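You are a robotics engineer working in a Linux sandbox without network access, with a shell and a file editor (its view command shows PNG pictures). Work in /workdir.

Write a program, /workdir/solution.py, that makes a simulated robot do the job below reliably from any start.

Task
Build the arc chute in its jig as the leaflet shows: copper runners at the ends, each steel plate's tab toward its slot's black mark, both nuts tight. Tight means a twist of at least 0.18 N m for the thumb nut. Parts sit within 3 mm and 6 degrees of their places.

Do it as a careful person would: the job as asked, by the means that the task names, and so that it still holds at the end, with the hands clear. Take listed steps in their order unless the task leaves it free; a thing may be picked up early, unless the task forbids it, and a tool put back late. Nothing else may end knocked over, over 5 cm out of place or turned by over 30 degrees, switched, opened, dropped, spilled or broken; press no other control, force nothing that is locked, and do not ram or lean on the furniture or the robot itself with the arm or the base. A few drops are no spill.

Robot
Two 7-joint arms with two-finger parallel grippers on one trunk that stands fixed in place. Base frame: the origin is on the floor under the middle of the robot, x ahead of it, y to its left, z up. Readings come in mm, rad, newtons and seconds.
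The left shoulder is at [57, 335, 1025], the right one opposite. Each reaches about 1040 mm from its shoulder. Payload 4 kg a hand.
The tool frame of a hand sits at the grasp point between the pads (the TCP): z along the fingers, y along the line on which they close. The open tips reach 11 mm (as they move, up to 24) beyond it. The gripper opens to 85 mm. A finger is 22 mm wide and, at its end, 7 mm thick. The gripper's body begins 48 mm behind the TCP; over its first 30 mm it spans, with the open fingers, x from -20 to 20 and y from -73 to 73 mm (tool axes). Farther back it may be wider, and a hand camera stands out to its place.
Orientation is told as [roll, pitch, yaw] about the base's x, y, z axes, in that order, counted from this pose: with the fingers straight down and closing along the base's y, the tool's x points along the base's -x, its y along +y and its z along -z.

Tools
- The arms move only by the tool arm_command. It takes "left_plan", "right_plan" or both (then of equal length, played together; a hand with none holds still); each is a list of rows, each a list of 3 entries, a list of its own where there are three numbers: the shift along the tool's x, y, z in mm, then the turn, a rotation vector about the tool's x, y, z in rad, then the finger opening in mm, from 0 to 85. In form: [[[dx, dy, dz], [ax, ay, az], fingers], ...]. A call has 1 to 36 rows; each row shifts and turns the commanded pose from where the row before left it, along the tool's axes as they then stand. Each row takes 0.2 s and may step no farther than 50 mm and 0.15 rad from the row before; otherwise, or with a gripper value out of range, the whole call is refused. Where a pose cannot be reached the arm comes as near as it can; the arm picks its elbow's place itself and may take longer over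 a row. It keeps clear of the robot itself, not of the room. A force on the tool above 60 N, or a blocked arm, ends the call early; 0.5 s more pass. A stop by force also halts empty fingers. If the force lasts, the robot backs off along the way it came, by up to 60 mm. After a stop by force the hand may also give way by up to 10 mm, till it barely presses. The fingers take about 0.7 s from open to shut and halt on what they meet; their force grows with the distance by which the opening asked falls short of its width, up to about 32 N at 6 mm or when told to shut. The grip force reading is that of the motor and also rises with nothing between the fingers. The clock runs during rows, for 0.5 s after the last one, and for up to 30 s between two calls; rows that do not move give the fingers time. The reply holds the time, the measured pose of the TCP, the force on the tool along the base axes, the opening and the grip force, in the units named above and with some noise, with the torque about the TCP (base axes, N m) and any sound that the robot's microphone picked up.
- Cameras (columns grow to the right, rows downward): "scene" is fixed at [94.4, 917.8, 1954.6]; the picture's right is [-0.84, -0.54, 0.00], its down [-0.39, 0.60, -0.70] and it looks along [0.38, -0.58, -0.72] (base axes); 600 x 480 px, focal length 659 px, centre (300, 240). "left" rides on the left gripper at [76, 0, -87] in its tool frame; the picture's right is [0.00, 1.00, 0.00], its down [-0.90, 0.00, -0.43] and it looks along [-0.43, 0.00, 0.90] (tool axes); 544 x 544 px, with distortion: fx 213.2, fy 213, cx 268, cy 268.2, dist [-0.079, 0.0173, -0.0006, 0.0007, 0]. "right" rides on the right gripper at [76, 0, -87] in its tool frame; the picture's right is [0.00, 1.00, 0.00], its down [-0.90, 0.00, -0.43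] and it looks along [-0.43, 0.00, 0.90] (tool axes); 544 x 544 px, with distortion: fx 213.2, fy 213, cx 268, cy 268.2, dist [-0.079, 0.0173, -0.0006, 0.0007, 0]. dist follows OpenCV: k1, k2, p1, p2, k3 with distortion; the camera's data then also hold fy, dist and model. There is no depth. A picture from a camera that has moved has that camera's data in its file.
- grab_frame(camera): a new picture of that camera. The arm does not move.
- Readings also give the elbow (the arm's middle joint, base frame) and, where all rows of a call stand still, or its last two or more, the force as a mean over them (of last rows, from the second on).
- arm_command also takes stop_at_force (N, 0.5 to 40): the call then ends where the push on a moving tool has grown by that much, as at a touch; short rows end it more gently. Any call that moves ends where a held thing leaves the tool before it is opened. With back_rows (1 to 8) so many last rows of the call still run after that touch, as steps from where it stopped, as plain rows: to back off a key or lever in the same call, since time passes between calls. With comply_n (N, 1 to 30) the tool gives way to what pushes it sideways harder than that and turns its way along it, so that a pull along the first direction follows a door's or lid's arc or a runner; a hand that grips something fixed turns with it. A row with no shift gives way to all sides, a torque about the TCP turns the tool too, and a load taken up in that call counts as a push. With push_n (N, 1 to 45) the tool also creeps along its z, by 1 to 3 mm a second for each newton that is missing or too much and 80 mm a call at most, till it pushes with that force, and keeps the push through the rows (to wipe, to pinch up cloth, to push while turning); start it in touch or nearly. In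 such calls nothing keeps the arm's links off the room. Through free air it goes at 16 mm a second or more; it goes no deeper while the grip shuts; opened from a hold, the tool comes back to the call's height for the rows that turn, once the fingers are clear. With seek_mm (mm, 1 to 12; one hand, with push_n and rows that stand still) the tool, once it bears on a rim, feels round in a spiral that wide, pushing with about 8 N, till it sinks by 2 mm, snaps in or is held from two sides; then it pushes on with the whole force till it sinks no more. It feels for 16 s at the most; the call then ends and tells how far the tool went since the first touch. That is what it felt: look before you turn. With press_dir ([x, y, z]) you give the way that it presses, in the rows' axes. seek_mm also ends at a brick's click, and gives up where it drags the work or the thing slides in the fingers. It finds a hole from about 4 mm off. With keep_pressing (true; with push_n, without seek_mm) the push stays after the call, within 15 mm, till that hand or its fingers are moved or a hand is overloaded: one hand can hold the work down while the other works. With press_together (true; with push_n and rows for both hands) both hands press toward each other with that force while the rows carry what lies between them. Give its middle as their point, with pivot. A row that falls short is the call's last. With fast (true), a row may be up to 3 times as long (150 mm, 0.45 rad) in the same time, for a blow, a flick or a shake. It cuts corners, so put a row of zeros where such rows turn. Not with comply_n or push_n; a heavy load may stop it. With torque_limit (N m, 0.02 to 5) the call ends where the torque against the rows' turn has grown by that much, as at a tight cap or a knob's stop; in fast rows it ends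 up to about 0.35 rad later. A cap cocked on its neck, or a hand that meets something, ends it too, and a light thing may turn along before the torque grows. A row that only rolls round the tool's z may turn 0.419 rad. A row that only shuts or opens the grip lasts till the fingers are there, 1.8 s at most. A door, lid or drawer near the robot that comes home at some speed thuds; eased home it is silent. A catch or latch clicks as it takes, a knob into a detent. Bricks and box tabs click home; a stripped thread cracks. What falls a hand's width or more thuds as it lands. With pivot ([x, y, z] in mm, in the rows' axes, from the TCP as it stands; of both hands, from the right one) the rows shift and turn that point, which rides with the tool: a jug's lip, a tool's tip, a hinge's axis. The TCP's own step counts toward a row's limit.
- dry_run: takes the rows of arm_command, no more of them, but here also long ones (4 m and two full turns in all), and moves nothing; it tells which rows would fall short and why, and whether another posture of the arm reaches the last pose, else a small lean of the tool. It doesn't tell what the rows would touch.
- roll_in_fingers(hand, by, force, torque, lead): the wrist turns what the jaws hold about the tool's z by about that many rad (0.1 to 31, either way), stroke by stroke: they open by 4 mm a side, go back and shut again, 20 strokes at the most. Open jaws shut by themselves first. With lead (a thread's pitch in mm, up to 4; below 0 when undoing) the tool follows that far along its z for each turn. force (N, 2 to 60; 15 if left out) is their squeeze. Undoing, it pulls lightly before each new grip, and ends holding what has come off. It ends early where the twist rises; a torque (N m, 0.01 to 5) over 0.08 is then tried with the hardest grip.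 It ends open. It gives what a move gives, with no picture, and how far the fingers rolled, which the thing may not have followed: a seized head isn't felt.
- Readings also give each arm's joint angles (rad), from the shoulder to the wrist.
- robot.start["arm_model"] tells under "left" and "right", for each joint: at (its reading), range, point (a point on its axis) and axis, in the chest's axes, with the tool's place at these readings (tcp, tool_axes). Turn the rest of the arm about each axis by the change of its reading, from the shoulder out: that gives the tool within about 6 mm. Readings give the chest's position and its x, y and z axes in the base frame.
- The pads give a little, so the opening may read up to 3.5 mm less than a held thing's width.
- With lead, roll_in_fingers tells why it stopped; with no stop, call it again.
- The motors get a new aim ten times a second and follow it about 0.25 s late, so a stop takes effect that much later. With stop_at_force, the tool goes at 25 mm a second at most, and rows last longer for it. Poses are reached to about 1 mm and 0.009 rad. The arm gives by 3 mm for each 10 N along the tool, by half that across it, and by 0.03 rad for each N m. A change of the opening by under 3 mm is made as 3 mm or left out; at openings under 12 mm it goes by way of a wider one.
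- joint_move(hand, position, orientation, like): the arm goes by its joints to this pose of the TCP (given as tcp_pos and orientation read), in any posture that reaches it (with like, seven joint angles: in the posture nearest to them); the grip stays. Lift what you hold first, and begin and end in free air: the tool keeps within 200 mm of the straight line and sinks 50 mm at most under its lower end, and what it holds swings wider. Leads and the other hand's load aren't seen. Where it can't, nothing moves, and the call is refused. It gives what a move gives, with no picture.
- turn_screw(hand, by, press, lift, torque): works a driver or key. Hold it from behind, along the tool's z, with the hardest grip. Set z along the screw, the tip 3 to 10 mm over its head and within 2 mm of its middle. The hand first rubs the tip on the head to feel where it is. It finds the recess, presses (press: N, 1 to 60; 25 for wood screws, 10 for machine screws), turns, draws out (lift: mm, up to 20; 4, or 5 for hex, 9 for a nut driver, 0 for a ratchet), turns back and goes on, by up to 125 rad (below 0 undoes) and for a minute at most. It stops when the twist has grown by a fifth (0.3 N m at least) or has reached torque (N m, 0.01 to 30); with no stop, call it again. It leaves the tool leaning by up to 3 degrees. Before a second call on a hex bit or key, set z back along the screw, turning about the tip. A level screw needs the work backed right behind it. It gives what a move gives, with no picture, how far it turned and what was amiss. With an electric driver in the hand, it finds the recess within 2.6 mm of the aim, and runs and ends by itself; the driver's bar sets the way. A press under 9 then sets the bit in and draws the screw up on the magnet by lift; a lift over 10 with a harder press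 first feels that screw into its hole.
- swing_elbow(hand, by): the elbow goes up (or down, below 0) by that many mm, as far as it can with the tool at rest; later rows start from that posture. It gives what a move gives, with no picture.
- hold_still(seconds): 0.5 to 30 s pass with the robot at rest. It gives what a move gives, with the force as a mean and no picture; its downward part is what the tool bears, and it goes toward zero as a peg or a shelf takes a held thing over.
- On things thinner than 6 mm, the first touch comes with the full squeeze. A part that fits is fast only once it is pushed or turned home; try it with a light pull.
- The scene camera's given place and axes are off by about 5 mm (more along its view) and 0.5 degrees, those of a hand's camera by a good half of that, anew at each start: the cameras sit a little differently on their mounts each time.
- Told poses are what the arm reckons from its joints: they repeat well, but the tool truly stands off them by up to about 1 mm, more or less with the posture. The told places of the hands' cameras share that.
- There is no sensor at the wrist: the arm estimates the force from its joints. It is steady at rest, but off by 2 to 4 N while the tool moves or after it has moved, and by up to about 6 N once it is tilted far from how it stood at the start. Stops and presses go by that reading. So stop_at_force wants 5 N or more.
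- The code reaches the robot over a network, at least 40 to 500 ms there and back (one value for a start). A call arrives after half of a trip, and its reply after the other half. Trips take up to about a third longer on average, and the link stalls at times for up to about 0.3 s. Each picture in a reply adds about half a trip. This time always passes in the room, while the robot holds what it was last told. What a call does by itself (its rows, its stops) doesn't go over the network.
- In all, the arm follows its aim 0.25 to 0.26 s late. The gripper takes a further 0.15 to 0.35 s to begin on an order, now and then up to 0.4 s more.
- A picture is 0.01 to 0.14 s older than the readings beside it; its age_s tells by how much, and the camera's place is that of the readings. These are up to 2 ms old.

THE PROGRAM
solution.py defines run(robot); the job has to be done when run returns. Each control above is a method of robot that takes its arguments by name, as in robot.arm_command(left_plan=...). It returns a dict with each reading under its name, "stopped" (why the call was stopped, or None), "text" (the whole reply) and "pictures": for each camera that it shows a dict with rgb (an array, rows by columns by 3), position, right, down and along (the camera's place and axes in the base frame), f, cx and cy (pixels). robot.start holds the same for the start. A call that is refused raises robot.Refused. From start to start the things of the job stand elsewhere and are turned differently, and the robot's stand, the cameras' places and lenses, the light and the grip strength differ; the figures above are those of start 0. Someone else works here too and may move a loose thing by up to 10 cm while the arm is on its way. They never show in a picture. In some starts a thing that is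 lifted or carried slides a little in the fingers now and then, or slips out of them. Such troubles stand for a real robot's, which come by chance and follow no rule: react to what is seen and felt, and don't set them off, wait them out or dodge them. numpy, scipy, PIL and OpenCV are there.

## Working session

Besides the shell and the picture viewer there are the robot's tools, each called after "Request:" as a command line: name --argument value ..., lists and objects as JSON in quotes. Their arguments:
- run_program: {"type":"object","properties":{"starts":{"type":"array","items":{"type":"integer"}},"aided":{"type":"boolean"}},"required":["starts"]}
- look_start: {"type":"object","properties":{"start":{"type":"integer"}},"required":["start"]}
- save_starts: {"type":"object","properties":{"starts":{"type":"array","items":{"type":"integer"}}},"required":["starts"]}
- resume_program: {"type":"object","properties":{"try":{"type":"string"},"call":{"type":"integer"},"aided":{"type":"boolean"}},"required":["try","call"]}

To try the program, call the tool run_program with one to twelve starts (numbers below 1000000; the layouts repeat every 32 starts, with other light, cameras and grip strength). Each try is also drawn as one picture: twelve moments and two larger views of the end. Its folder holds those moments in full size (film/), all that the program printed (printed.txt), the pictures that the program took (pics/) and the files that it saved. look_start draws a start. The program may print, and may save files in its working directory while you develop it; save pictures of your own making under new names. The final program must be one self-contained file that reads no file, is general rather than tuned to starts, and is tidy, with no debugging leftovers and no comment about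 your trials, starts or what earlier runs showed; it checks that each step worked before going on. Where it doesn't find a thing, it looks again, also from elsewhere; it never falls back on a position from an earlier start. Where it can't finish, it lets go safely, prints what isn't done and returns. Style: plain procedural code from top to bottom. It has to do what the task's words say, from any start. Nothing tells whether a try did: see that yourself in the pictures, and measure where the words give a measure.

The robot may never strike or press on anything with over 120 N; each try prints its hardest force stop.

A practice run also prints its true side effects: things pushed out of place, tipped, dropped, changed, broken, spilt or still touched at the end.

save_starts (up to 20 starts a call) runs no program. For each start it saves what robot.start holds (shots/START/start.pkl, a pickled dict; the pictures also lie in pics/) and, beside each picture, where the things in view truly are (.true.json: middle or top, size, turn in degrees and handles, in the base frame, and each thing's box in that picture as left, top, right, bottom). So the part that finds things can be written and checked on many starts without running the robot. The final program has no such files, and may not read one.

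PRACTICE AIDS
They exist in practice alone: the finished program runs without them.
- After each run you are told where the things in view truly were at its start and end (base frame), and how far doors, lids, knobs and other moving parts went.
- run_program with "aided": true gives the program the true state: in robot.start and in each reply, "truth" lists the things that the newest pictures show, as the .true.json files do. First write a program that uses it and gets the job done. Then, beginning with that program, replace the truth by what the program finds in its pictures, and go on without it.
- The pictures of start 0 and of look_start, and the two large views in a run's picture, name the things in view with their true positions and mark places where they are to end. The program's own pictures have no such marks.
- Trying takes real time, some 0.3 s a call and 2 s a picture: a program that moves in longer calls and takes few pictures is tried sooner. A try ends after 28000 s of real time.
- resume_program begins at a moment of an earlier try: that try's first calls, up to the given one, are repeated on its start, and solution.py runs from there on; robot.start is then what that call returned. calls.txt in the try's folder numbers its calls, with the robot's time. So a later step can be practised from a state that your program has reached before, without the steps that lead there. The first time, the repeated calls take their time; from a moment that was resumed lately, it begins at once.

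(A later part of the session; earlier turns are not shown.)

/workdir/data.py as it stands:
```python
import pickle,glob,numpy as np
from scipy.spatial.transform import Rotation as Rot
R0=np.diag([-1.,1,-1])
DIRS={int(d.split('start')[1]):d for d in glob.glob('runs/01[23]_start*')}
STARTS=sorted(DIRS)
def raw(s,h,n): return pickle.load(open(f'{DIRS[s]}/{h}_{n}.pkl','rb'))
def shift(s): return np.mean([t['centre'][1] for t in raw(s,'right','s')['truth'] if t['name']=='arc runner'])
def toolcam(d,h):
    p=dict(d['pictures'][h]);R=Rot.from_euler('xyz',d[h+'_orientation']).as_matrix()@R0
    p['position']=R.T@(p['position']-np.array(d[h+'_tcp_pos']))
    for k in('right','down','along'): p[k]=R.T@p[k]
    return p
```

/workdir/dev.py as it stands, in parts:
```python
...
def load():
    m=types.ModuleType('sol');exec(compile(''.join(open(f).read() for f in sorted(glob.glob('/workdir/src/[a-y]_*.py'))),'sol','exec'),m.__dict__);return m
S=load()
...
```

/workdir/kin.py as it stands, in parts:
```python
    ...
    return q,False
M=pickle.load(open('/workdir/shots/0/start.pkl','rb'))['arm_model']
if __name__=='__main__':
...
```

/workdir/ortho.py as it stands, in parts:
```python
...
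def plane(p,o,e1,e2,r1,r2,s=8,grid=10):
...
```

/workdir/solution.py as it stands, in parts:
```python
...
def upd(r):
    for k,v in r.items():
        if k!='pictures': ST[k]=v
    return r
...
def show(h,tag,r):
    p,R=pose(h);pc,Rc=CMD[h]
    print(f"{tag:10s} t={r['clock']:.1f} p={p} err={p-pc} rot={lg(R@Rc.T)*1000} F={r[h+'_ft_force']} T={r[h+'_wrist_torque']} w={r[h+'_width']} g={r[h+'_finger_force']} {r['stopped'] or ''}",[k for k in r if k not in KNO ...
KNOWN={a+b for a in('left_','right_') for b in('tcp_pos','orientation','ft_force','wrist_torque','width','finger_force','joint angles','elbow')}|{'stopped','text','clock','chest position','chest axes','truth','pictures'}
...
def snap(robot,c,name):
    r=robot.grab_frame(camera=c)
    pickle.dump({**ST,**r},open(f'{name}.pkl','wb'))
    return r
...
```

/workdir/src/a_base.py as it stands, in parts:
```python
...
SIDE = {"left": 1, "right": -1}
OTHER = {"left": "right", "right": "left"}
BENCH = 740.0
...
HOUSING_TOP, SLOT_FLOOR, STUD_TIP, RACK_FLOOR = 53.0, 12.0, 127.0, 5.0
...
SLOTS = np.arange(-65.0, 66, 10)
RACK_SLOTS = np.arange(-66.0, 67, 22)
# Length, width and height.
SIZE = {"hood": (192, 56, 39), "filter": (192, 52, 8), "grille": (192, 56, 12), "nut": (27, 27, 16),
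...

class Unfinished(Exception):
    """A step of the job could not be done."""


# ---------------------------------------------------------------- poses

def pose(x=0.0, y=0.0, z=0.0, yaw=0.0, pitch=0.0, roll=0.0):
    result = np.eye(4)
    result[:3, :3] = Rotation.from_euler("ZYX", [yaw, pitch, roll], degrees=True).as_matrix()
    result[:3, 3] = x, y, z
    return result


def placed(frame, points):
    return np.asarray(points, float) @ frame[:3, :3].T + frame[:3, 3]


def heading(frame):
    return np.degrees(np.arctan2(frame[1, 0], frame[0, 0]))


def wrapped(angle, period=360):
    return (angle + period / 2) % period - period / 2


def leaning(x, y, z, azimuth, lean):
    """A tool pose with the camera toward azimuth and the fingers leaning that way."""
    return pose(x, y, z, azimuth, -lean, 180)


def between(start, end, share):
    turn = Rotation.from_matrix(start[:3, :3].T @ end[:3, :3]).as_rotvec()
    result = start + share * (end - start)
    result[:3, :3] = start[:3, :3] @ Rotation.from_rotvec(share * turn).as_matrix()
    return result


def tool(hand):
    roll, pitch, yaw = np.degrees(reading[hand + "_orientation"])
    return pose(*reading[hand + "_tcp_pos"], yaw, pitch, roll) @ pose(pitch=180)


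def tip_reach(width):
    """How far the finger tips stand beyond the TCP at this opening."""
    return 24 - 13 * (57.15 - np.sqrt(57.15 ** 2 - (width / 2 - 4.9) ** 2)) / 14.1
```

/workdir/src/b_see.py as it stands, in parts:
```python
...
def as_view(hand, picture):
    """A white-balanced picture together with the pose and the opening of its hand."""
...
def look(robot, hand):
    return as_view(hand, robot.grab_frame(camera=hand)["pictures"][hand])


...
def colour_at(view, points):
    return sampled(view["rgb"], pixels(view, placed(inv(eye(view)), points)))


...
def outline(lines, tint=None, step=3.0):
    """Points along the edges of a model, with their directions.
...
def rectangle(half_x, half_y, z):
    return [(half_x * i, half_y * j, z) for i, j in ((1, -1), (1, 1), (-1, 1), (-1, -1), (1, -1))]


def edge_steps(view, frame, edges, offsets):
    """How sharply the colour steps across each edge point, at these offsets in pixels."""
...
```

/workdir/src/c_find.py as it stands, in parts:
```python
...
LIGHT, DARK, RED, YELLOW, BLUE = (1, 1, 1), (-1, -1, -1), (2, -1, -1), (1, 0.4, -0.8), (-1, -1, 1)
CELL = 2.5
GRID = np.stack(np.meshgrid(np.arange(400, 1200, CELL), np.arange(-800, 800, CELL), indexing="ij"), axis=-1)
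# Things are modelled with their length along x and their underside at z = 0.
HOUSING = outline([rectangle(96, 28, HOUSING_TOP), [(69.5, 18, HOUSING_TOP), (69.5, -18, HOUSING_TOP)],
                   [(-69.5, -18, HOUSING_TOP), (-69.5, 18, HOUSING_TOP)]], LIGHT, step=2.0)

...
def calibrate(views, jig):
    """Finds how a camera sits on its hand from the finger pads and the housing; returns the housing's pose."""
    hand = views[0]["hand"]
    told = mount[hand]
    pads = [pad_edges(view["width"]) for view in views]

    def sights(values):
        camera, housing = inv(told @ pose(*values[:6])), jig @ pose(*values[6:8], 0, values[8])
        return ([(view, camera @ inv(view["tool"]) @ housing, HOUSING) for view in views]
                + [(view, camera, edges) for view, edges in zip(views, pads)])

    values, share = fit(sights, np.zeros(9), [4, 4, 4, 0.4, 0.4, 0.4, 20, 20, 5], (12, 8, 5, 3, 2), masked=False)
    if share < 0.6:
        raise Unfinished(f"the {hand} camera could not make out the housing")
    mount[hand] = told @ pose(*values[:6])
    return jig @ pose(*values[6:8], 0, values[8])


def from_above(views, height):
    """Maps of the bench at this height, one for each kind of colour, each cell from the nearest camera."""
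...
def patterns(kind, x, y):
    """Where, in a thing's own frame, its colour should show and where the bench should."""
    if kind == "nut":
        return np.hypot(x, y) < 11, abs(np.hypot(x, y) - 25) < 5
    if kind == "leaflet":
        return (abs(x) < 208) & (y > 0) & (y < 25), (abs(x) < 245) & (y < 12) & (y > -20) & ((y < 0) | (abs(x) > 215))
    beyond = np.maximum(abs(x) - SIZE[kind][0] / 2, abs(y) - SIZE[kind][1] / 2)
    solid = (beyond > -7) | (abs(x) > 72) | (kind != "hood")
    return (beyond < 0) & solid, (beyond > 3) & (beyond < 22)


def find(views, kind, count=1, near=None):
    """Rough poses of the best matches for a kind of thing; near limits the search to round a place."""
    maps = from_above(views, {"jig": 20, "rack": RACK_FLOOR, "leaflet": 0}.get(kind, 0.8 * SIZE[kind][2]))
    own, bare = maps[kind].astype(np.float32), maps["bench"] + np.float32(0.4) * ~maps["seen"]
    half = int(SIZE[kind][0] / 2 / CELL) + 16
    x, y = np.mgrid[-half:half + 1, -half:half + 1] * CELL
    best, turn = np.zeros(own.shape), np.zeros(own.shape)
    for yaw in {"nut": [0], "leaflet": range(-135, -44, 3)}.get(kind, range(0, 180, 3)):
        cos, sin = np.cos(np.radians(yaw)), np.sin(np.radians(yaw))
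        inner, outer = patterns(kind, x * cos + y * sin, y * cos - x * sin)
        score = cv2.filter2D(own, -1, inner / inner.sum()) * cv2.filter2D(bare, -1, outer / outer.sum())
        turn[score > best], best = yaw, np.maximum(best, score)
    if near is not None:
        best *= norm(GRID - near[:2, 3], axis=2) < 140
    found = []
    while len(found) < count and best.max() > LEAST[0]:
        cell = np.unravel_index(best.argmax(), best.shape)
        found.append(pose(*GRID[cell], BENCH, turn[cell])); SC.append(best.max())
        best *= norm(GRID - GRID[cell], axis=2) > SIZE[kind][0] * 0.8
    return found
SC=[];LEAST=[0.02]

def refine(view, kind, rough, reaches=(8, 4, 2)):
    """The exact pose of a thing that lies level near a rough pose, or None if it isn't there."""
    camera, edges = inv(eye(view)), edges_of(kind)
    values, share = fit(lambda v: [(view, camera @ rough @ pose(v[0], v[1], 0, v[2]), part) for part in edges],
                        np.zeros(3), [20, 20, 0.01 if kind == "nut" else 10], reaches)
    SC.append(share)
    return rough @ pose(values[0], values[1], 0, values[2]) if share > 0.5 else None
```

View /workdir/v/a.png

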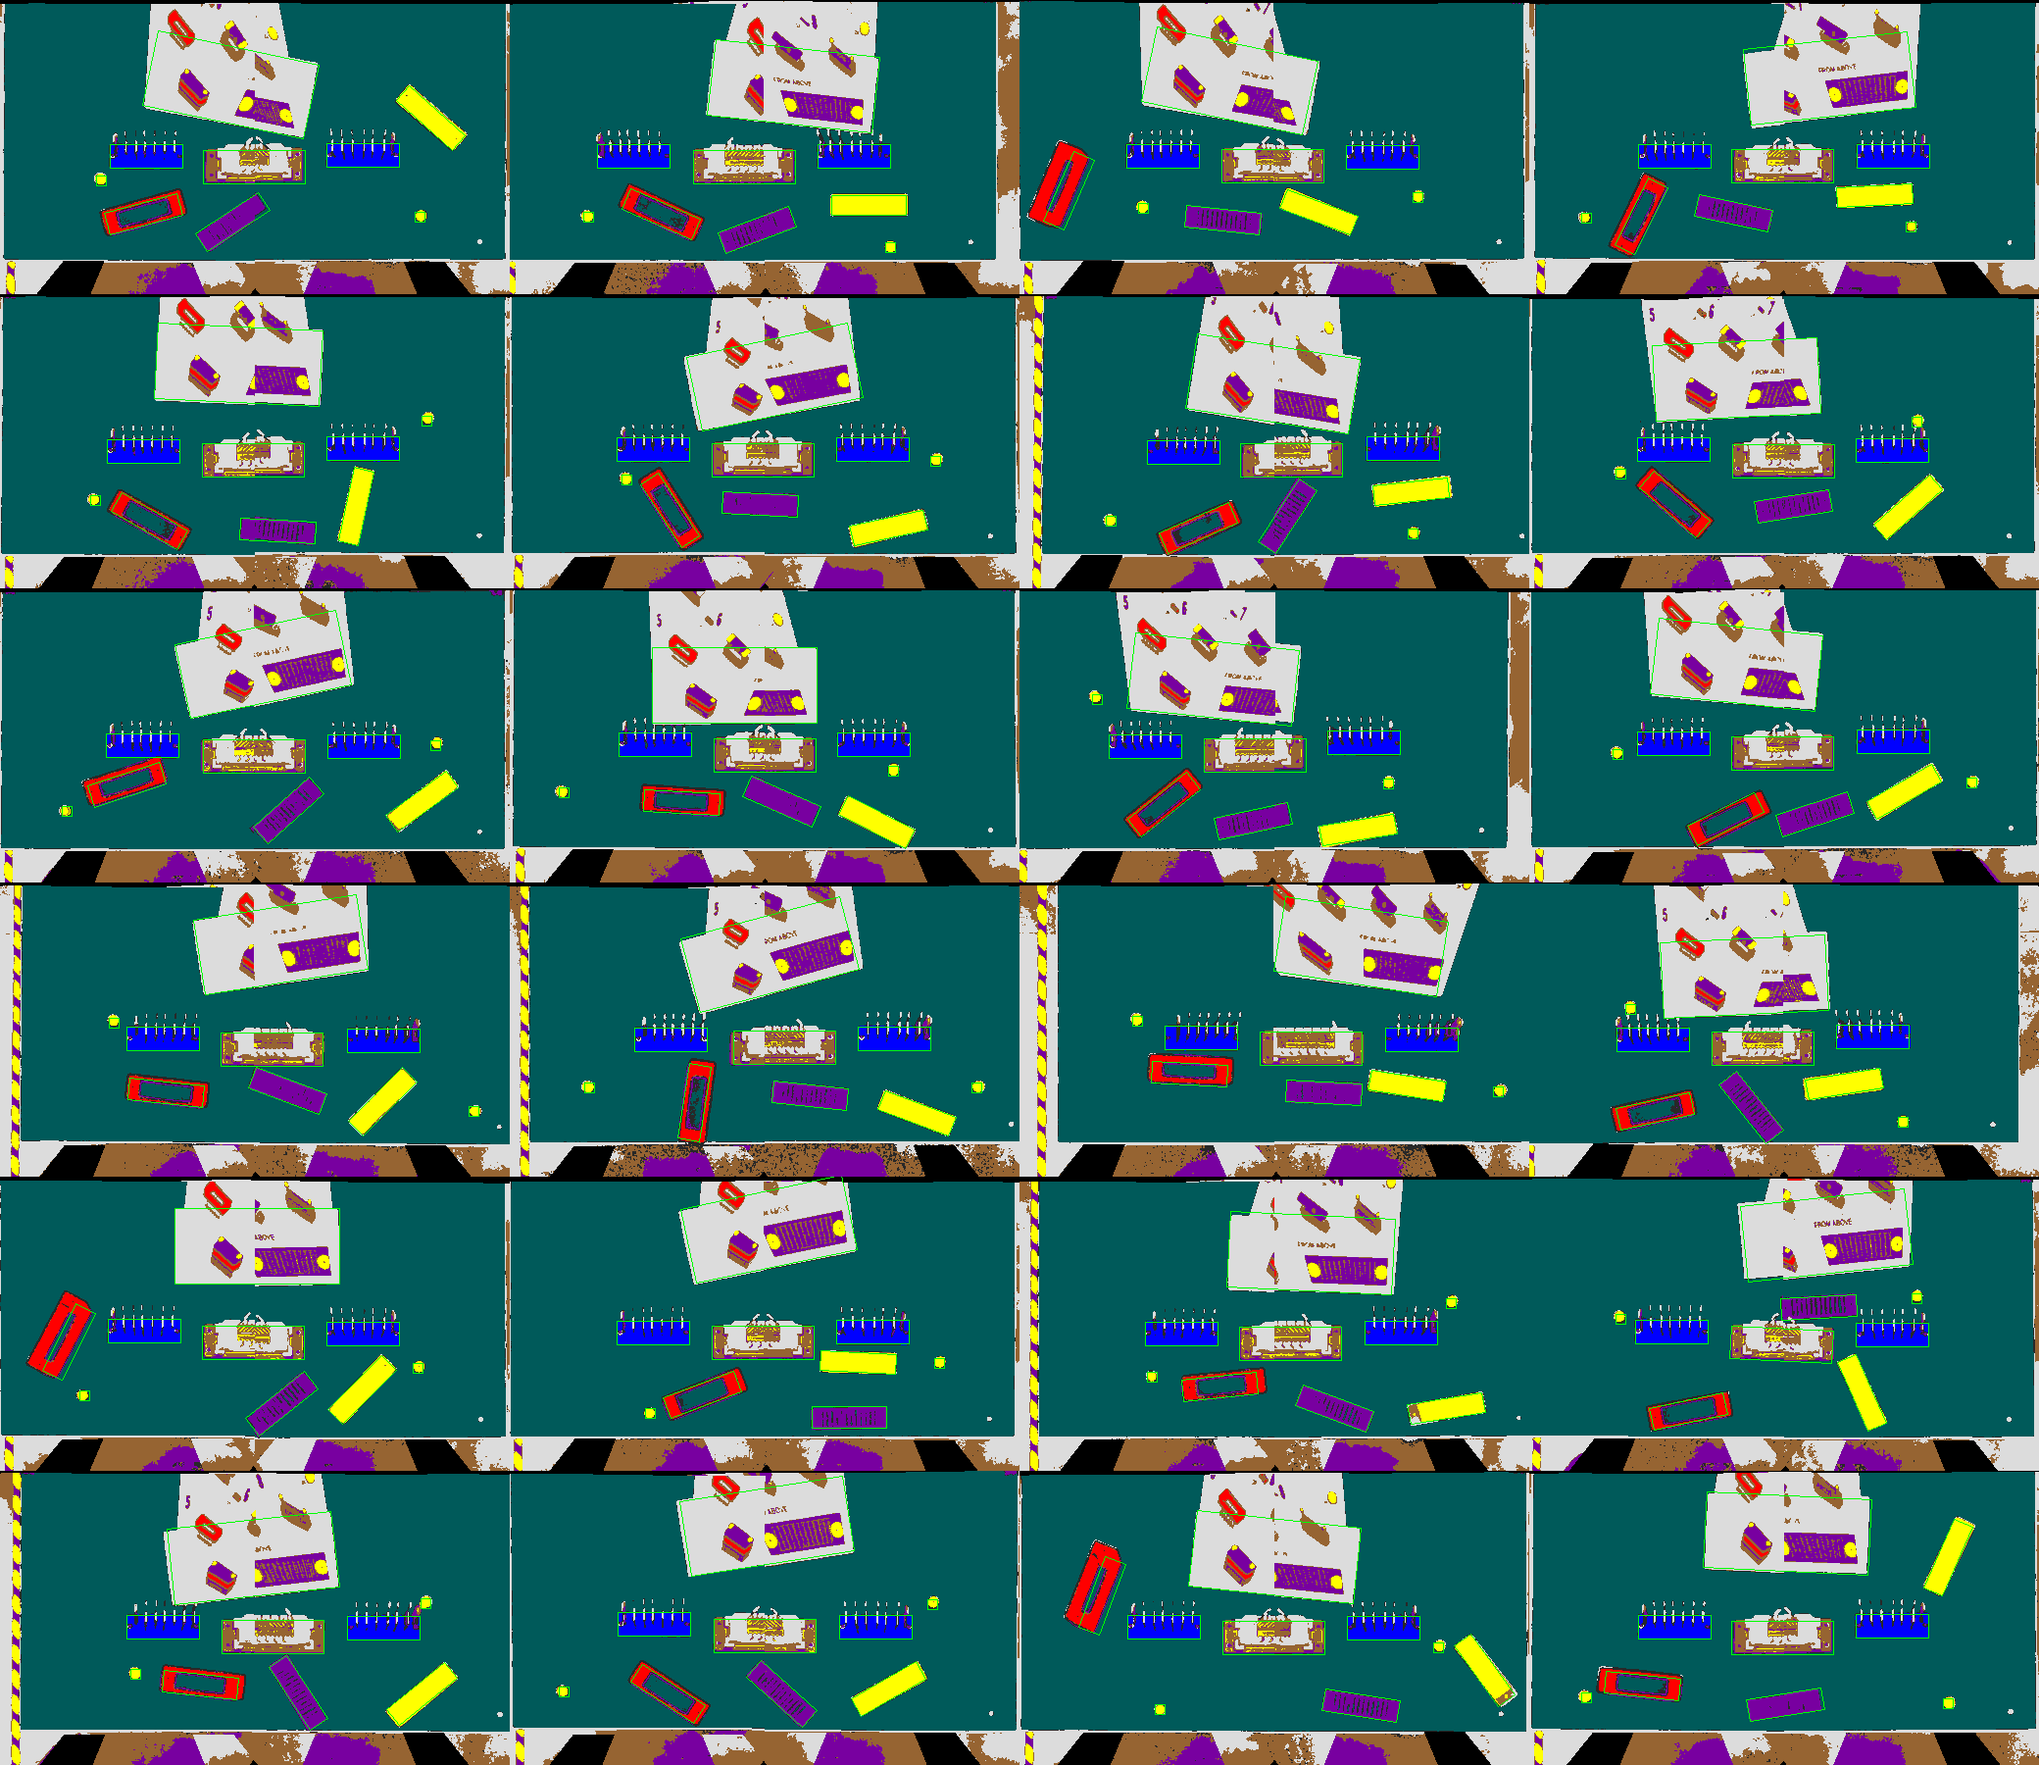

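```bash
cd /workdir; python3 - <<'E'
s=open('src/a_base.py').read()
a=s.index('# Length, width and height.');b=s.index('class Unfinished')
s=s[:a]+'''# Extents in a thing's own frame, whose origin is the middle of its underside.
SIZE = {"hood": (192, 56, 39), "filter": (192, 52, 8), "grille": (192, 56, 12), "nut": (27, 27, 16),
        "jig": (84, 260, 53), "rack": (59, 184, 83), "leaflet": (193, 420, 265)}
CARRY = BENCH + STUD_TIP + 14  # nothing that travels comes lower than this
REACH = 718.0                  # from the shoulder to the wrist

reading = {}  # the robot's latest readings
aim = {}      # hand: its commanded pose
opening = {}  # hand: its commanded opening
mount = {}    # hand: its camera's pose in the tool frame
gains = {}    # hand: its camera's white balance
housing = {}  # hand: the housing's pose as that arm reckons it
things = {}   # kind: the poses of the things of that kind that lie on the bench


'''+s[b:]
s=s.replace('''    """A step of the job could not be done."""
''','''    """A step of the job could not be done."""


class Lost(Exception):
    """The fingers are empty though they should hold a part."""
''')
s=s.replace('''def between(''','''def raised(frame, height):
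    return pose(z=height) @ frame


def between(''')
open('src/a_base.py','w').write(s)

s=open('src/c_find.py').read()
s=s.replace('''# Things are modelled with their length along x and their underside at z = 0.
HOUSING = outline([rectangle(96, 28, HOUSING_TOP), [(69.5, 18, HOUSING_TOP), (69.5, -18, HOUSING_TOP)],
                   [(-69.5, -18, HOUSING_TOP), (-69.5, 18, HOUSING_TOP)]], LIGHT, step=2.0)''','''HOUSING = outline([rectangle(28, 96, HOUSING_TOP), [(18, -69.5, HOUSING_TOP), (-18, -69.5, HOUSING_TOP)],
                   [(-18, 69.5, HOUSING_TOP), (18, 69.5, HOUSING_TOP)]], LIGHT, step=2.0)''')
s=s.replace('''        return (abs(x) < 208) & (y > 0) & (y < 25), (abs(x) < 245) & (y < 12) & (y > -20) & ((y < 0) | (abs(x) > 215))
''','''        x = x + SIZE[kind][0] / 2
        return (abs(y) < 208) & (x > 0) & (x < 25), (abs(y) < 245) & (x < 12) & (x > -20) & ((x < 0) | (abs(y) > 215))
''')
s=s.replace('''    own, bare = maps[kind].astype(np.float32), maps["bench"] + np.float32(0.4) * ~maps["seen"]
    half = int(SIZE[kind][0] / 2 / CELL) + 16
''','''    own = maps[kind].astype(np.float32)
    bare = maps["bench"] + np.float32(0.4) * ~maps["seen"] - own * (kind == "nut")
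    half = int(np.hypot(*SIZE[kind][:2]) / 2 / CELL) + 16
''')
s=s.replace('''"leaflet": range(-135, -44, 3)}.get(kind, range(0, 180, 3))''','''"leaflet": range(-45, 46, 3)}.get(kind, range(-90, 90, 3))''')
s=s.replace('best.max() > LEAST[0]','best.max() > 0.42').replace('; SC.append(best.max())','\n        LOG("find", kind, found[-1], best.max())  #dev').replace('SIZE[kind][0] * 0.8','max(SIZE[kind]) * 0.8').replace('SC=[];LEAST=[0.02]\n','\n').replace('    SC.append(share)\n','    LOG("refine", kind, values, share)  #dev\n')
s=s.replace('''    if share < 0.6:
        raise Unfinished(f"the {hand} camera''','''    LOG("calibrate", hand, values, share)  #dev
    if share < 0.6:
        raise Unfinished(f"the {hand} camera''')
s+='''def plate_outline(tab):
    """The outline of a splitter plate, whose tab is at +x, or of a runner (tab 0) in its own x-z plane."""
    top = [(22, 62), (20, 62), (20, 78), (6, 78), (6, 62)] if tab else [(22, 62), (7, 62), (7, 78), (-7, 78), (-7, 62)]
    foot = [(-12.5, 0), (5, 35), (12.5, 0)] if tab else []
    return [(x, 0, z) for x, z in [(-22, 62), (-22, 0), *foot, (22, 0), *top, (-22, 62)]]


def top_lines(view, slot, tab, offsets):
    """How plainly the bright upper edges of a plate with its tab to this side show, at offsets across its slot."""
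    lines = [(-5, 5, 78), (10, 19, 62), (-19, -10, 62)] if tab == 0 else [(8 * tab, 18 * tab, 78), (0, -19 * tab, 62)]
    strengths = []
    for start, end, height in lines:
        x, y, aside = np.meshgrid(np.linspace(start, end, 6), np.asarray(offsets) * height / 78, [-3, 0, 3])
        light = colour_at(view, placed(slot, np.stack([x, y + aside, np.full(x.shape, height)], -1))).max(axis=-1)
        strengths.append(np.median(light[..., 1] - np.maximum(light[..., 0], light[..., 2]), axis=1))
    return np.min(strengths, axis=0)


def read_rack(view, rack):
    """Lists the plates in a rack, each as its slot's pose and the side of its tab (0 for a runner)."""
    plates, offsets = [], np.arange(-3.5, 3.6, 0.5)
    for place in RACK_SLOTS:
        slot = rack @ pose(0, place, RACK_FLOOR)
        strength, tab = max((top_lines(view, slot, tab, offsets).max(), tab) for tab in (-1, 0, 1))
        LOG("rack", place, [top_lines(view, slot, tab, offsets).max() for tab in (-1, 0, 1)])  #dev
        plates.append((slot, tab))
    return plates


def read_marks(view, jig):
    """For each slot the side of its black mark (1 away from the robot); 0 for the runners' end slots."""
    x, y = np.meshgrid([-25.5, 25.5], SLOTS[1:-1])
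    near, far = colour_at(view, placed(jig, np.dstack([x, y, np.full(x.shape, HOUSING_TOP)]))).sum(axis=2).T
    LOG("marks", near / far)  #dev
    if np.any(np.minimum(near, far) > 0.75 * np.maximum(near, far)):
        raise Unfinished("the slots' marks could not be read")
    return [0, *np.sign(near - far).astype(int), 0]


'''
open('src/c_find.py','w').write(s)
E
cat > src/d_move.py <<'E'
# ---------------------------------------------------------------- moving

def move(robot, hand, *targets, width=None, step=35.0, rest=0, **guard):
    """Takes a hand through these poses on straight lines. Tells whether it got there without a stop."""
    opening[hand] = opening[hand] if width is None else width
    rows, last = [], aim[hand]
    for target in targets:
        start = last
        turn = Rotation.from_matrix(start[:3, :3].T @ target[:3, :3]).magnitude()
        count = int(max(norm(target[:3, 3] - start[:3, 3]) / step, turn / 0.14)) + 1
        for k in range(1, count + 1):
            change = inv(last) @ between(start, target, k / count)
            rows.append([change[:3, 3].tolist(), Rotation.from_matrix(change[:3, :3]).as_rotvec().tolist()])
            last = last @ change
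    rows = [[*row, float(opening[hand])] for row in rows + [[[0, 0, 0], [0, 0, 0]]] * rest]
    for first in range(0, len(rows), 36):
        reading.update(robot.arm_command(**{hand + "_plan": rows[first:first + 36]}, **guard))
        if reading["stopped"]:
            break
    # The rows are relative, so the tally of the commanded pose is drawn toward the measured one.
    aim[hand] = between(last, tool(hand), 1.0 if reading["stopped"] else 0.6)
    return not reading["stopped"]


def grip(robot, hand, width):
    move(robot, hand, width=width, rest=1)


def check_hold(hand):
    if opening[hand] == 0 and reading[hand + "_width"] < 0.9:
        raise Lost


def reach_for(robot, hand, *targets, **options):
    """A move through free air, which has to arrive, with the part still in the fingers if there is one."""
    for _ in range(2):
        arrived = move(robot, hand, *targets, **options)
        check_hold(hand)
        if not arrived:
            raise Unfinished(f"the {hand} arm was stopped on its way: {reading['stopped']}")
        if norm(tool(hand)[:3, 3] - targets[-1][:3, 3]) < 1.5:
            return
        targets = targets[-1:]
    if norm(tool(hand)[:3, 3] - targets[-1][:3, 3]) > 8:
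        raise Unfinished(f"the {hand} arm fell short of its aim")


def stretch(hand, target):
    """The way from the shoulder to the wrist for this pose of the tool."""
    return placed(target, (0, 0, -310)) - reading["chest position"] - np.array([57, 335 * SIDE[hand], 0])


def attitude(hand, target):
    """Azimuth and lean of a tool pose, the azimuth counted the way round that this wrist can turn."""
    middle = -45 * SIDE[hand]
    return np.array([middle + wrapped(heading(target) - middle), np.degrees(np.arcsin(target[2, 0]))])


def reachable(hand, target):
    arm = stretch(hand, target)
    twist = attitude(hand, target)[0] - np.degrees(np.arctan2(arm[1], arm[0]))
    return 300 < norm(arm) < REACH and abs(twist) < 155


def drawn_in(hand, target):
    """This pose, shifted level toward the shoulder as far as the reach demands."""
    arm = stretch(hand, target)
    spare = min(np.sqrt(REACH ** 2 - arm[2] ** 2) / norm(arm[:2]) - 1, 0)
    return pose(*spare * arm[:2]) @ target


def travel(robot, hand, target, hanging=25.0, **options):
    """Goes up, over everything on the bench and down to the target; hanging is how far the load reaches down."""
    height = CARRY + hanging
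    start, end = (raised(frame, max(height - frame[2, 3], 0)) for frame in (aim[hand], target))
    ends = [np.r_[min(frame[0, 3], 740), frame[1:3, 3], attitude(hand, frame)] for frame in (start, end)]
    count = int(max(abs(ends[1] - ends[0]) / [140, 140, 140, 30, 30])) + 1
    way = [drawn_in(hand, leaning(*values)) for values in np.linspace(*ends, count + 1)]
    far = norm(target[:2, 3] - start[:2, 3]) > 120 or count > 1
    reach_for(robot, hand, start, *way * far, end, target, **options)


def park(robot, hand):
    """Takes the empty hand to its place for looking over its half of the bench."""
    travel(robot, hand, leaning(510, 270 * SIDE[hand], BENCH + 340, 0, 25), width=85)


def survey(robot, *wanted):
    """Looks over the bench with both hands and notes where these kinds of things lie."""
    for hand in SIDE:
        park(robot, hand)
    views = [look(robot, hand) for hand in SIDE]
    for kind in wanted:
        things[kind] = find(views, kind, 2 if kind in ("rack", "nut") else 1)
    return views


# ---------------------------------------------------------------- keeping clear

def hand_points(width):
    """Points on the outside of a hand, in the tool frame."""
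    tip, half = tip_reach(width), width / 2
    blocks = [((-11, 0, 11), (half, half + 7), (tip,)), ((-11, 0, 11), (half, half + 13.5), (tip - 6, tip - 20, tip - 37)),
              ((-20, 20), (half + 31,), (-30, -55, -78)), ((-58, -28), (0, 35), (-85, -123)),
              ((63, 100), (0, 25), (-85, -118, -165)), ((-42, 0, 42), (0, 42), (-170, -240))]
    points = np.array([point for block in blocks for point in itertools.product(*block)])
    return np.vstack([points, points * [1, -1, 1]])


def clearance(points, ignoring=None):
    """The least distance from these points to the things on the bench."""
    least = np.inf
    for kind, frames in things.items():
        for frame in frames:
            if frame is ignoring:
                continue
            local = placed(inv(frame), points)
            for x, y, z in BULK.get(kind, [SIZE[kind]]):
                beyond = np.abs(local) - [x / 2, y / 2, z]
                distance = norm(np.maximum(beyond, 0), axis=1) + np.minimum(beyond.max(axis=1), 0)
                if kind == "leaflet":
                    distance = np.maximum(distance, 0.45 * local[:, 2] - 0.89 * (local[:, 0] + x / 2))
                least = min(least, distance.min())
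    return least


BULK = {"jig": [(84, 260, 25), (56, 192, STUD_TIP)], "rack": [(59, 184, 8), (52, 146, 24)]}


def bare_bench(views, points):
    """Which of these places show bare bench, with some room round them."""
    room = distance_transform_edt(from_above(views, 0)["bench"]) * CELL
    return map_coordinates(room, ((points[..., :2] - GRID[0, 0]) / CELL).reshape(-1, 2).T, order=0).reshape(points.shape[:-1])


E
cat > src/e_plates.py <<'E'
# ---------------------------------------------------------------- runners and plates

PLATE_HANG = 82.0


def pinch(plate, tab, azimuth, lean):
    """The tool pose that holds a plate by its tab, or a runner by the shoulder that stays clear of the stud."""
    return leaning(*placed(plate, (11, 0, 69) if tab else (-12, 0, 57)), azimuth, lean) @ pose(z=-13)


def watch(robot, hand):
    """Sets a hand where its camera looks along the housing."""
    side = SIDE[hand]
    travel(robot, hand, housing[hand] @ leaning(-25, 170 * side, 155, -90 * side, 57), width=85)


def take_plate(robot, hand, slot, tab):
    """Draws a plate from its rack and returns its pose in the tool frame."""
    plate = slot @ pose(yaw=180 * (tab < 0))
    hold = pinch(plate, tab, heading(slot), 30)
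    travel(robot, hand, raised(hold, 40), width=12)
    move(robot, hand, hold, step=5, stop_at_force=10)
    grip(robot, hand, 0)
    held = inv(tool(hand)) @ plate
    reach_for(robot, hand, raised(aim[hand], 30), step=10)
    return held


def turning_spot(hand, views):
    """A bare place where a plate can stand while the hand swings over it."""
    side = SIDE[hand]
    wish = placed(housing[hand], (-110, 190 * side, 0))
    places = np.array([(x, y, BENCH) for x in range(520, 800, 15) for y in range(-600, 601, 15)])
    places = places[bare_bench(views, places) > 42]
    for place in sorted(places, key=lambda place: norm(place - wish)):
        holds = [pinch(pose(*place, yaw), 1, -90 * side, lean) for yaw in (90, -90) for lean in (30, -30)]
        if (side * place[1] > side * wish[1] - 130 and all(reachable(hand, raised(hold, 140)) for hold in holds)
                and clearance(np.vstack([placed(hold, hand_points(6)) for hold in holds])) > 15):
            return place
    raise Unfinished("there is no free place on the bench for turning a plate")


def turn_plate(robot, hand, held, place):
    """Stands the held plate on the bench and grips it from the other side, so that it can be turned round."""
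    azimuth = -90 * SIDE[hand]
    plate = pose(*place, azimuth + 180 * (held[0, 0] < 0))
    travel(robot, hand, raised(plate, 22) @ inv(held), PLATE_HANG)
    move(robot, hand, raised(plate, -3) @ inv(held), step=2, stop_at_force=6)
    LOG("stand", (tool(hand) @ held)[:3, 3] - place)  #dev
    check_hold(hand)
    grip(robot, hand, 6)
    reach_for(robot, hand, *(pinch(plate, 1, azimuth, lean) for lean in np.linspace(30, -30, 10)))
    grip(robot, hand, 0)
    return inv(tool(hand)) @ plate


def measure_plate(view, hand, held, tab):
    """The held plate's pose in the tool frame as the watching camera sees it, or None."""
    lines = plate_outline(tab)
    edges = outline([lines[:-5], lines[-2:]] if tab else [lines[:6]], step=2.0)
    camera = inv(eye(view)) @ housing[view["hand"]] @ inv(housing[hand]) @ tool(hand) @ held
    pad = pose(*placed(inv(held), (0, 0, 13)))

    def slid(values):
        return pad @ pose(values[0], 0, values[1], pitch=values[2]) @ inv(pad)

    def contrast(values):
        steps = edge_steps(view, camera @ slid(values), edges, np.array([-0.5, 0.5]))[2]
        return np.sqrt(np.minimum(steps.max(axis=1), 40)).mean() - 0.005 * norm(values)

    start = max(itertools.product(np.arange(-9, 10, 1.5), np.arange(-14, 5, 2), np.arange(-20, 21, 2)), key=contrast)
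    values, share = fit(lambda trial: [(view, camera @ slid(trial), edges)], start, [3, 3, 3], (2.5, 1.5))
    LOG("measure_plate", start, contrast(start), values, share, tool(hand) @ held @ slid(values))  #dev
    return held @ slid(values) if share > 0.45 else None


def insert_plate(robot, hand, held, place, tab):
    """Lowers the held plate into a slot and lets it slide home."""
    seat = housing[hand] @ pose(0, place, SLOT_FLOOR, 180 * (tab < 0))
    shown = housing[hand] @ pose(0, 0, CARRY - BENCH, 180 * (tab < 0))
    for _ in range(4):
        travel(robot, hand, shown @ inv(held), PLATE_HANG)
        measured = measure_plate(look(robot, OTHER[hand]), hand, held, tab)
        held = held if measured is None else measured
        reach_for(robot, hand, raised(seat, CARRY - seat[2, 3]) @ inv(held), raised(seat, 50) @ inv(held), step=20)
        entered = move(robot, hand, raised(seat, 17) @ inv(held), step=3, stop_at_force=8)
        check_hold(hand)
        if entered or (tool(hand) @ held)[2, 3] < seat[2, 3] + 27:
            grip(robot, hand, 6)
            reach_for(robot, hand, raised(aim[hand], 30), raised(aim[hand], 70), step=15)
            view = look(robot, OTHER[hand])
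            LOG("seated", top_lines(view, housing[OTHER[hand]] @ pose(0, place, SLOT_FLOOR), tab, np.arange(-6, 6.1, 1)))  #dev
            return
    raise Unfinished("a plate would not enter its slot")


def fit_plates(robot, stock, marks, views):
    """Puts in the runners, then the plates whose marks face the robot, then the others."""
    spots, watcher = {}, None
    for tab, hands in ((0, ("right", "left")), (-1, ("left", "right")), (1, ("right", "left"))):
        places = [place for place, mark in zip(SLOTS, marks) if mark == tab]
        for hand in hands:
            side = SIDE[hand]
            for slot, found in [plate for plate in stock[hand] if (plate[1] == 0) == (tab == 0)][:len(places)]:
                place = max(places, key=lambda place: side * place)
                places.remove(place)
                stock[hand] = [plate for plate in stock[hand] if plate[0] is not slot]
                if watcher != OTHER[hand]:
                    watcher = OTHER[hand]
                    watch(robot, watcher)
                held = take_plate(robot, hand, slot, found)
                if found != tab:
                    if hand not in spots:
                        spots[hand] = turning_spot(hand, views)
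                    held = turn_plate(robot, hand, held, spots[hand])
                insert_plate(robot, hand, held, place, tab)
                watch_next = None
                if not [p for p in stock[hand] if (p[1] == 0) == (tab == 0)]:
                    watch(robot, hand)
                    watcher = hand
        if places:
            raise Unfinished("there are too few plates in the racks")


E
cat > src/y_run.py <<'E'
# ---------------------------------------------------------------- the job

def prepare(robot):
    """Finds the things, calibrates both cameras, and reads the slots' marks and the racks."""
    reading.update(robot.start)
    for hand, side in SIDE.items():
        reading.update(robot.joint_move(hand=hand, position=[510, 270 * side, BENCH + 340],
                                        orientation=[0, np.radians(25), np.pi], like=[0.1, 0.4, 0, 1.4, 0, 0.9, 0]))
        aim[hand], opening[hand] = tool(hand), 85
    views = survey(robot, *SIZE)
    if not things["jig"] or len(things["rack"]) < 2:
        raise Unfinished("the jig and its racks were not found")
    stock = {}
    for (hand, side), wide in zip(SIDE.items(), views):
        rack = max(things["rack"], key=lambda frame: side * frame[1, 3])
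        close = []
        for spot, width in (((-35, 0, 165, 0, 35), 85), ((-10, 20 * side, 165, -90 * side, 35), 85),
                            ((-25, 170 * side, 155, -90 * side, 57), 30)):
            travel(robot, hand, things["jig"][0] @ leaning(*spot), width=width, rest=1)
            close.append(look(robot, hand))
        housing[hand] = calibrate(close + [wide], things["jig"][0])
        marks = read_marks(close[1], housing[hand])
        travel(robot, hand, rack @ leaning(-50, 0, 160, 0, 30), width=85, rest=1)
        rack = refine(look(robot, hand), "rack", rack)
        travel(robot, hand, rack @ leaning(-40, 150 * side, 175, 0, 30), rest=1)
        stock[hand] = read_rack(look(robot, hand), rack)[::side]
        LOG("stock", hand, rack, housing[hand], [tab for _, tab in stock[hand]])  #dev
        stock[hand] = [(slot, 1) for slot, _ in stock[hand][:-1]] + [(stock[hand][-1][0], 0)]  #dev
    return stock, marks, views


def run(robot):
    try:
        stock, marks, views = prepare(robot)
        fit_plates(robot, stock, marks, views)
    except Unfinished as trouble:
        print("Not done:", trouble)
E
cat > src/z_dev.py <<'E'


import pickle as _pk, traceback as _tb
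_F = {}
def _fmt(a):
    if isinstance(a, np.ndarray) and a.shape == (4, 4):
        return "<%.1f %.1f %.1f | %.1f %.1f %.1f>" % (*a[:3, 3], *Rotation.from_matrix(a[:3, :3]).as_euler("ZYX", degrees=True))
    if isinstance(a, (float, np.floating)): return "%.2f" % a
    if isinstance(a, (list, tuple, np.ndarray)): return "[" + " ".join(_fmt(x) for x in a) + "]"
    return str(a)
def LOG(*a):
    if "f" in _F: print("#", *[_fmt(x) for x in a], file=_F["f"], flush=True)
    elif _F.get("echo"): print("#", *[_fmt(x) for x in a])
class _Rec:
    def __init__(s, robot): s.r = robot; s.start = robot.start; s.Refused = robot.Refused; s.n = 0; s.k = 0
    def __getattr__(s, name):
        def call(**k):
            r = getattr(s.r, name)(**k); s.n += 1
            st = [f.name for f in _tb.extract_stack()[:-1]]; st = st[st.index("run") + 2:] if "run" in st else st
            st = ">".join(x for x in st if x not in ("move", "look", "<listcomp>"))
            if name == "grab_frame":
                h = k["camera"]; p = dict(r["pictures"][h]); p["rgb"] = cv2.imencode(".png", p["rgb"])[1]
                _pk.dump(dict(pic=p, hand=h, truth=r.get("truth"), reading={a: b for a, b in reading.items() if a not in ("pictures", "truth", "arm_model")},
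                              mount=dict(mount), gains=dict(gains), housing=dict(housing), where=st), open(f"p{s.k:03d}.pkl", "wb"))
                print(s.n, f"PIC p{s.k:03d}", h, st, file=_F["f"], flush=True); s.k += 1
            else:
                h = k.get("hand") or ("left" if "left_plan" in k else "right")
                if h + "_tcp_pos" in r:
                    o = np.degrees(r[h + "_orientation"]); T = pose(*r[h + "_tcp_pos"], o[2], o[1], o[0]) @ pose(pitch=180)
                    print(s.n, "t%.0f" % r["clock"], h[0], st, _fmt(T), "w", r[h + "_width"], "F", r[h + "_ft_force"], "Tz", r[h + "_wrist_torque"][2], r.get("heard") or "", "STOP " + r["stopped"][:90] if r["stopped"] else "", file=_F["f"], flush=True)
            return r
        return call
_run = run
def run(robot):
    _F["f"] = open("log.txt", "w")
    try: _run(_Rec(robot))
    except Exception: print(_tb.format_exc()[-700:]); LOG(_tb.format_exc())
E
cat > build.sh <<'E'
#!/bin/bash
cd /workdir
if [ "$1" = final ]; then cat src/[a-y]_*.py | grep -v '#dev' > solution.py; else cat src/[a-z]_*.py > solution.py; fi
python3 -c "import solution"; wc -l solution.py
E
chmod +x build.sh; ./build.sh; python3 - <<'E'
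import sys;sys.path.insert(0,'/workdir')
import solution as S,numpy as np
from scipy.spatial.transform import Rotation as R
T=S.leaning(0,0,0,0,25);print(R.from_matrix(T[:3,:3]@np.diag([-1,1,-1])).as_euler('xyz'),np.radians(25))
E
```

```text
715 solution.py
[2.22044605e-16 4.36332313e-01 3.14159265e+00] 0.4363323129985824
```

```bash
cd /workdir; python3 - <<'E'
s=open('src/e_plates.py').read()
a=s.index('                watch_next = None');b=s.index('        if places:')
open('src/e_plates.py','w').write(s[:a]+s[b:])
s=open('dev.py').read().replace('[a-y]_*','[a-z]_*')
s+='''
def rec(run,k):
    import cv2
    d=pickle.load(open(f'/workdir/runs/{run}/p{k:03d}.pkl','rb'));d['pic']['rgb']=cv2.imdecode(d['pic']['rgb'],1)
    for n in('reading','mount','gains','housing'): getattr(S,n).clear();getattr(S,n).update(d[n])
    v=S.as_view(d['hand'],d['pic']);v['truth']=d['truth'];v['where']=d['where'];return v
def img(v): return np.clip(v['rgb'],0,255).astype(np.uint8)
S._F['echo']=1
'''
open('dev.py','w').write(s)
E
./build.sh
```

```text
711 solution.py
```

Request:
run_program --starts '[0,17]' --aided true

```text
start 0: the program ran to its end; ended at 16 s after 6 calls; force stops 0; side effects: none; picture: runs/014_start0/film.png
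truly, at the start (base frame, mm): arc runner middle [750.0, 345.0, 784.0], turned -90.0 degrees; splitter plate middle [750.0, 323.0, 784.0], turned -90.0 degrees; splitter plate middle [750.0, 301.0, 784.0], turned -90.0 degrees; splitter plate middle [750.0, 281.0, 784.0], turned -90.0 degrees; splitter plate middle [750.0, 259.0, 784.0], turned -90.0 degrees; splitter plate middle [750.0, 237.0, 784.0], turned -90.0 degrees; splitter plate middle [750.0, 215.0, 784.0], turned -90.0 degrees; splitter plate middle [750.0, -213.0, 784.0], turned -90.0 degrees; splitter plate middle [750.0, -235.0, 784.0], turned -90.0 degrees; splitter plate middle [750.0, -257.0, 784.0], turned -90.0 degrees; splitter plate middle [750.0, -281.0, 784.0], turned -90.0 degrees; splitter plate middle [750.0, -301.0, 784.0], turned -90.0 degrees; splitter plate middle [750.0, -325.0, 784.0], turned -90.0 degrees; arc runner middle [750.0, -345.0, 784.0], turned -90.0 degrees; chute hood middle [603.0, 284.0, 759.0], turned 106.0 degrees; flame filter middle [842.0, -453.0, 744.0], turned -131.0 degrees
truly, at the end (base frame, mm): arc runner middle [750.0, 345.0, 784.0], turned -90.0 degrees; splitter plate middle [750.0, 323.0, 784.0], turned -90.0 degrees; splitter plate middle [750.0, 301.0, 784.0], turned -90.0 degrees; splitter plate middle [750.0, 281.0, 784.0], turned -90.0 degrees; splitter plate middle [750.0, 259.0, 784.0], turned -90.0 degrees; splitter plate middle [750.0, 237.0, 784.0], turned -90.0 degrees; splitter plate middle [750.0, 215.0, 784.0], turned -90.0 degrees; splitter plate middle [750.0, -213.0, 784.0], turned -90.0 degrees; splitter plate middle [750.0, -235.0, 784.0], turned -90.0 degrees; splitter plate middle [750.0, -257.0, 784.0], turned -90.0 degrees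; splitter plate middle [750.0, -281.0, 784.0], turned -90.0 degrees; splitter plate middle [750.0, -301.0, 784.0], turned -90.0 degrees; splitter plate middle [750.0, -325.0, 784.0], turned -90.0 degrees; arc runner middle [750.0, -345.0, 784.0], turned -90.0 degrees; chute hood middle [603.0, 284.0, 759.0], turned 106.0 degrees; flame filter middle [842.0, -453.0, 744.0], turned -131.0 degrees
Traceback (most recent call last):
  File "solution.py", line 710, in run
    try: _run(_Rec(robot))
         ~~~~^^^^^^^^^^^^^
  File "solution.py", line 671, in run
    stock, marks, views = prepare(robot)
                          ~~~~~~~^^^^^^^
  File "solution.py", line 656, in prepare
    travel(robot, hand, things["jig"][0] @ leaning(*spot), width=width, rest=1)
    ~~~~~~^^^^^^^^^^^^^^^^^^^^^^^^^^^^^^^^^^^^^^^^^^^^^^^^^^^^^^^^^^^^^^^^^^^^^
  File "solution.py", line 462, in travel
    reach_for(robot, hand, start, *way * far, end, target, **options)
                                   ~~~~^~~~~
TypeError: can't multiply sequence by non-int of type 'numpy.bool'

start 17: the program ran to its end; ended at 16 s after 6 calls; force stops 0; side effects: none; picture: runs/014_start17/film.png
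truly, at the start (base frame, mm): arc runner middle [750.0, 245.0, 784.0], turned -90.0 degrees; splitter plate middle [750.0, 223.0, 784.0], turned -90.0 degrees; splitter plate middle [750.0, 201.0, 784.0], turned -90.0 degrees; splitter plate middle [750.0, 181.0, 784.0], turned -90.0 degrees; splitter plate middle [750.0, 159.0, 784.0], turned -90.0 degrees; splitter plate middle [750.0, 137.0, 784.0], turned -90.0 degrees; splitter plate middle [750.0, 115.0, 784.0], turned -90.0 degrees; splitter plate middle [750.0, -313.0, 784.0], turned -90.0 degrees; splitter plate middle [750.0, -335.0, 784.0], turned -90.0 degrees; splitter plate middle [750.0, -357.0, 784.0], turned -90.0 degrees; splitter plate middle [750.0, -381.0, 784.0], turned -90.0 degrees; splitter plate middle [750.0, -401.0, 784.0], turned -90.0 degrees; splitter plate middle [750.0, -425.0, 784.0], turned -90.0 degrees; arc runner middle [750.0, -445.0, 784.0], turned -90.0 degrees; chute hood middle [662.0, 213.0, 759.0], turned -93.0 degrees; flame filter middle [629.0, -339.0, 744.0], turned -98.0 degrees
truly, at the end (base frame, mm): arc runner middle [750.0, 245.0, 784.0], turned -90.0 degrees; splitter plate middle [750.0, 223.0, 784.0], turned -90.0 degrees; splitter plate middle [750.0, 201.0, 784.0], turned -90.0 degrees; splitter plate middle [750.0, 181.0, 784.0], turned -90.0 degrees; splitter plate middle [750.0, 159.0, 784.0], turned -90.0 degrees; splitter plate middle [750.0, 137.0, 784.0], turned -90.0 degrees; splitter plate middle [750.0, 115.0, 784.0], turned -90.0 degrees; splitter plate middle [750.0, -313.0, 784.0], turned -90.0 degrees; splitter plate middle [750.0, -335.0, 784.0], turned -90.0 degrees; splitter plate middle [750.0, -357.0, 784.0], turned -90.0 degrees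; splitter plate middle [750.0, -381.0, 784.0], turned -90.0 degrees; splitter plate middle [750.0, -401.0, 784.0], turned -90.0 degrees; splitter plate middle [750.0, -425.0, 784.0], turned -90.0 degrees; arc runner middle [750.0, -445.0, 784.0], turned -90.0 degrees; chute hood middle [662.0, 213.0, 759.0], turned -93.0 degrees; flame filter middle [629.0, -339.0, 744.0], turned -98.0 degrees
Traceback (most recent call last):
  File "solution.py", line 710, in run
    try: _run(_Rec(robot))
         ~~~~^^^^^^^^^^^^^
  File "solution.py", line 671, in run
    stock, marks, views = prepare(robot)
                          ~~~~~~~^^^^^^^
  File "solution.py", line 656, in prepare
    travel(robot, hand, things["jig"][0] @ leaning(*spot), width=width, rest=1)
    ~~~~~~^^^^^^^^^^^^^^^^^^^^^^^^^^^^^^^^^^^^^^^^^^^^^^^^^^^^^^^^^^^^^^^^^^^^^
  File "solution.py", line 462, in travel
    reach_for(robot, hand, start, *way * far, end, target, **options)
                                   ~~~~^~~~~
TypeError: can't multiply sequence by non-int of type 'numpy.bool'
```

```bash
cd /workdir; sed -i 's/\*way \* far, end/*(way if far else []), end/' src/d_move.py; ./build.sh; pip list 2>/dev/null | grep -i -E "flake|lint|mujoco"; cat runs/014_start0/log.txt | head -30
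```

```text
711 solution.py
1 t7 l prepare <509.6 269.9 1079.8 | 0.2 -25.2 179.9> w 85.3 F [0.0, 0.8, 0.0] Tz -0.22  
2 t14 r prepare <510.1 -270.3 1079.9 | 0.0 -25.0 180.0> w 85.3 F [0.6, -0.2, 0.1] Tz -0.19  
3 t15 l prepare>survey>park>travel>reach_for <509.9 270.0 1079.7 | -0.5 -24.9 -179.7> w 85.3 F [-0.2, 0.2, 0.1] Tz -0.11  
4 t16 r prepare>survey>park>travel>reach_for <510.0 -270.1 1080.0 | 0.0 -24.9 -179.9> w 85.3 F [0.6, -0.3, 0.1] Tz -0.19  
5 PIC p000 left prepare>survey
6 PIC p001 right prepare>survey
# find hood <602.5 282.5 740.0 | -75.0 0.0 0.0> 0.79
# find filter <847.5 -450.0 740.0 | 48.0 0.0 0.0> 0.94
# find grille <582.5 55.0 740.0 | -57.0 0.0 0.0> 0.88
# find nut <595.0 -422.5 740.0 | 0.0 0.0 0.0> 1.00
# find nut <687.5 390.0 740.0 | 0.0 0.0 0.0> 1.00
# find jig <725.0 0.0 740.0 | 0.0 0.0 0.0> 0.90
# find rack <752.5 -277.5 740.0 | 0.0 0.0 0.0> 0.78
# find rack <750.0 275.0 740.0 | 0.0 0.0 0.0> 0.78
# find leaflet <932.5 60.0 740.0 | -12.0 0.0 0.0> 0.83
# Traceback (most recent call last):
  File "solution.py", line 710, in run
    try: _run(_Rec(robot))
         ~~~~^^^^^^^^^^^^^
  File "solution.py", line 671, in run
    stock, marks, views = prepare(robot)
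                          ~~~~~~~^^^^^^^
  File "solution.py", line 656, in prepare
    travel(robot, hand, things["jig"][0] @ leaning(*spot), width=width, rest=1)
    ~~~~~~^^^^^^^^^^^^^^^^^^^^^^^^^^^^^^^^^^^^^^^^^^^^^^^^^^^^^^^^^^^^^^^^^^^^^
  File "solution.py", line 462, in travel
    reach_for(robot, hand, start, *way * far, end, target, **options)
                                   ~~~~^~~~~
TypeError: can't multiply sequence by non-int of type 'numpy.bool'
```

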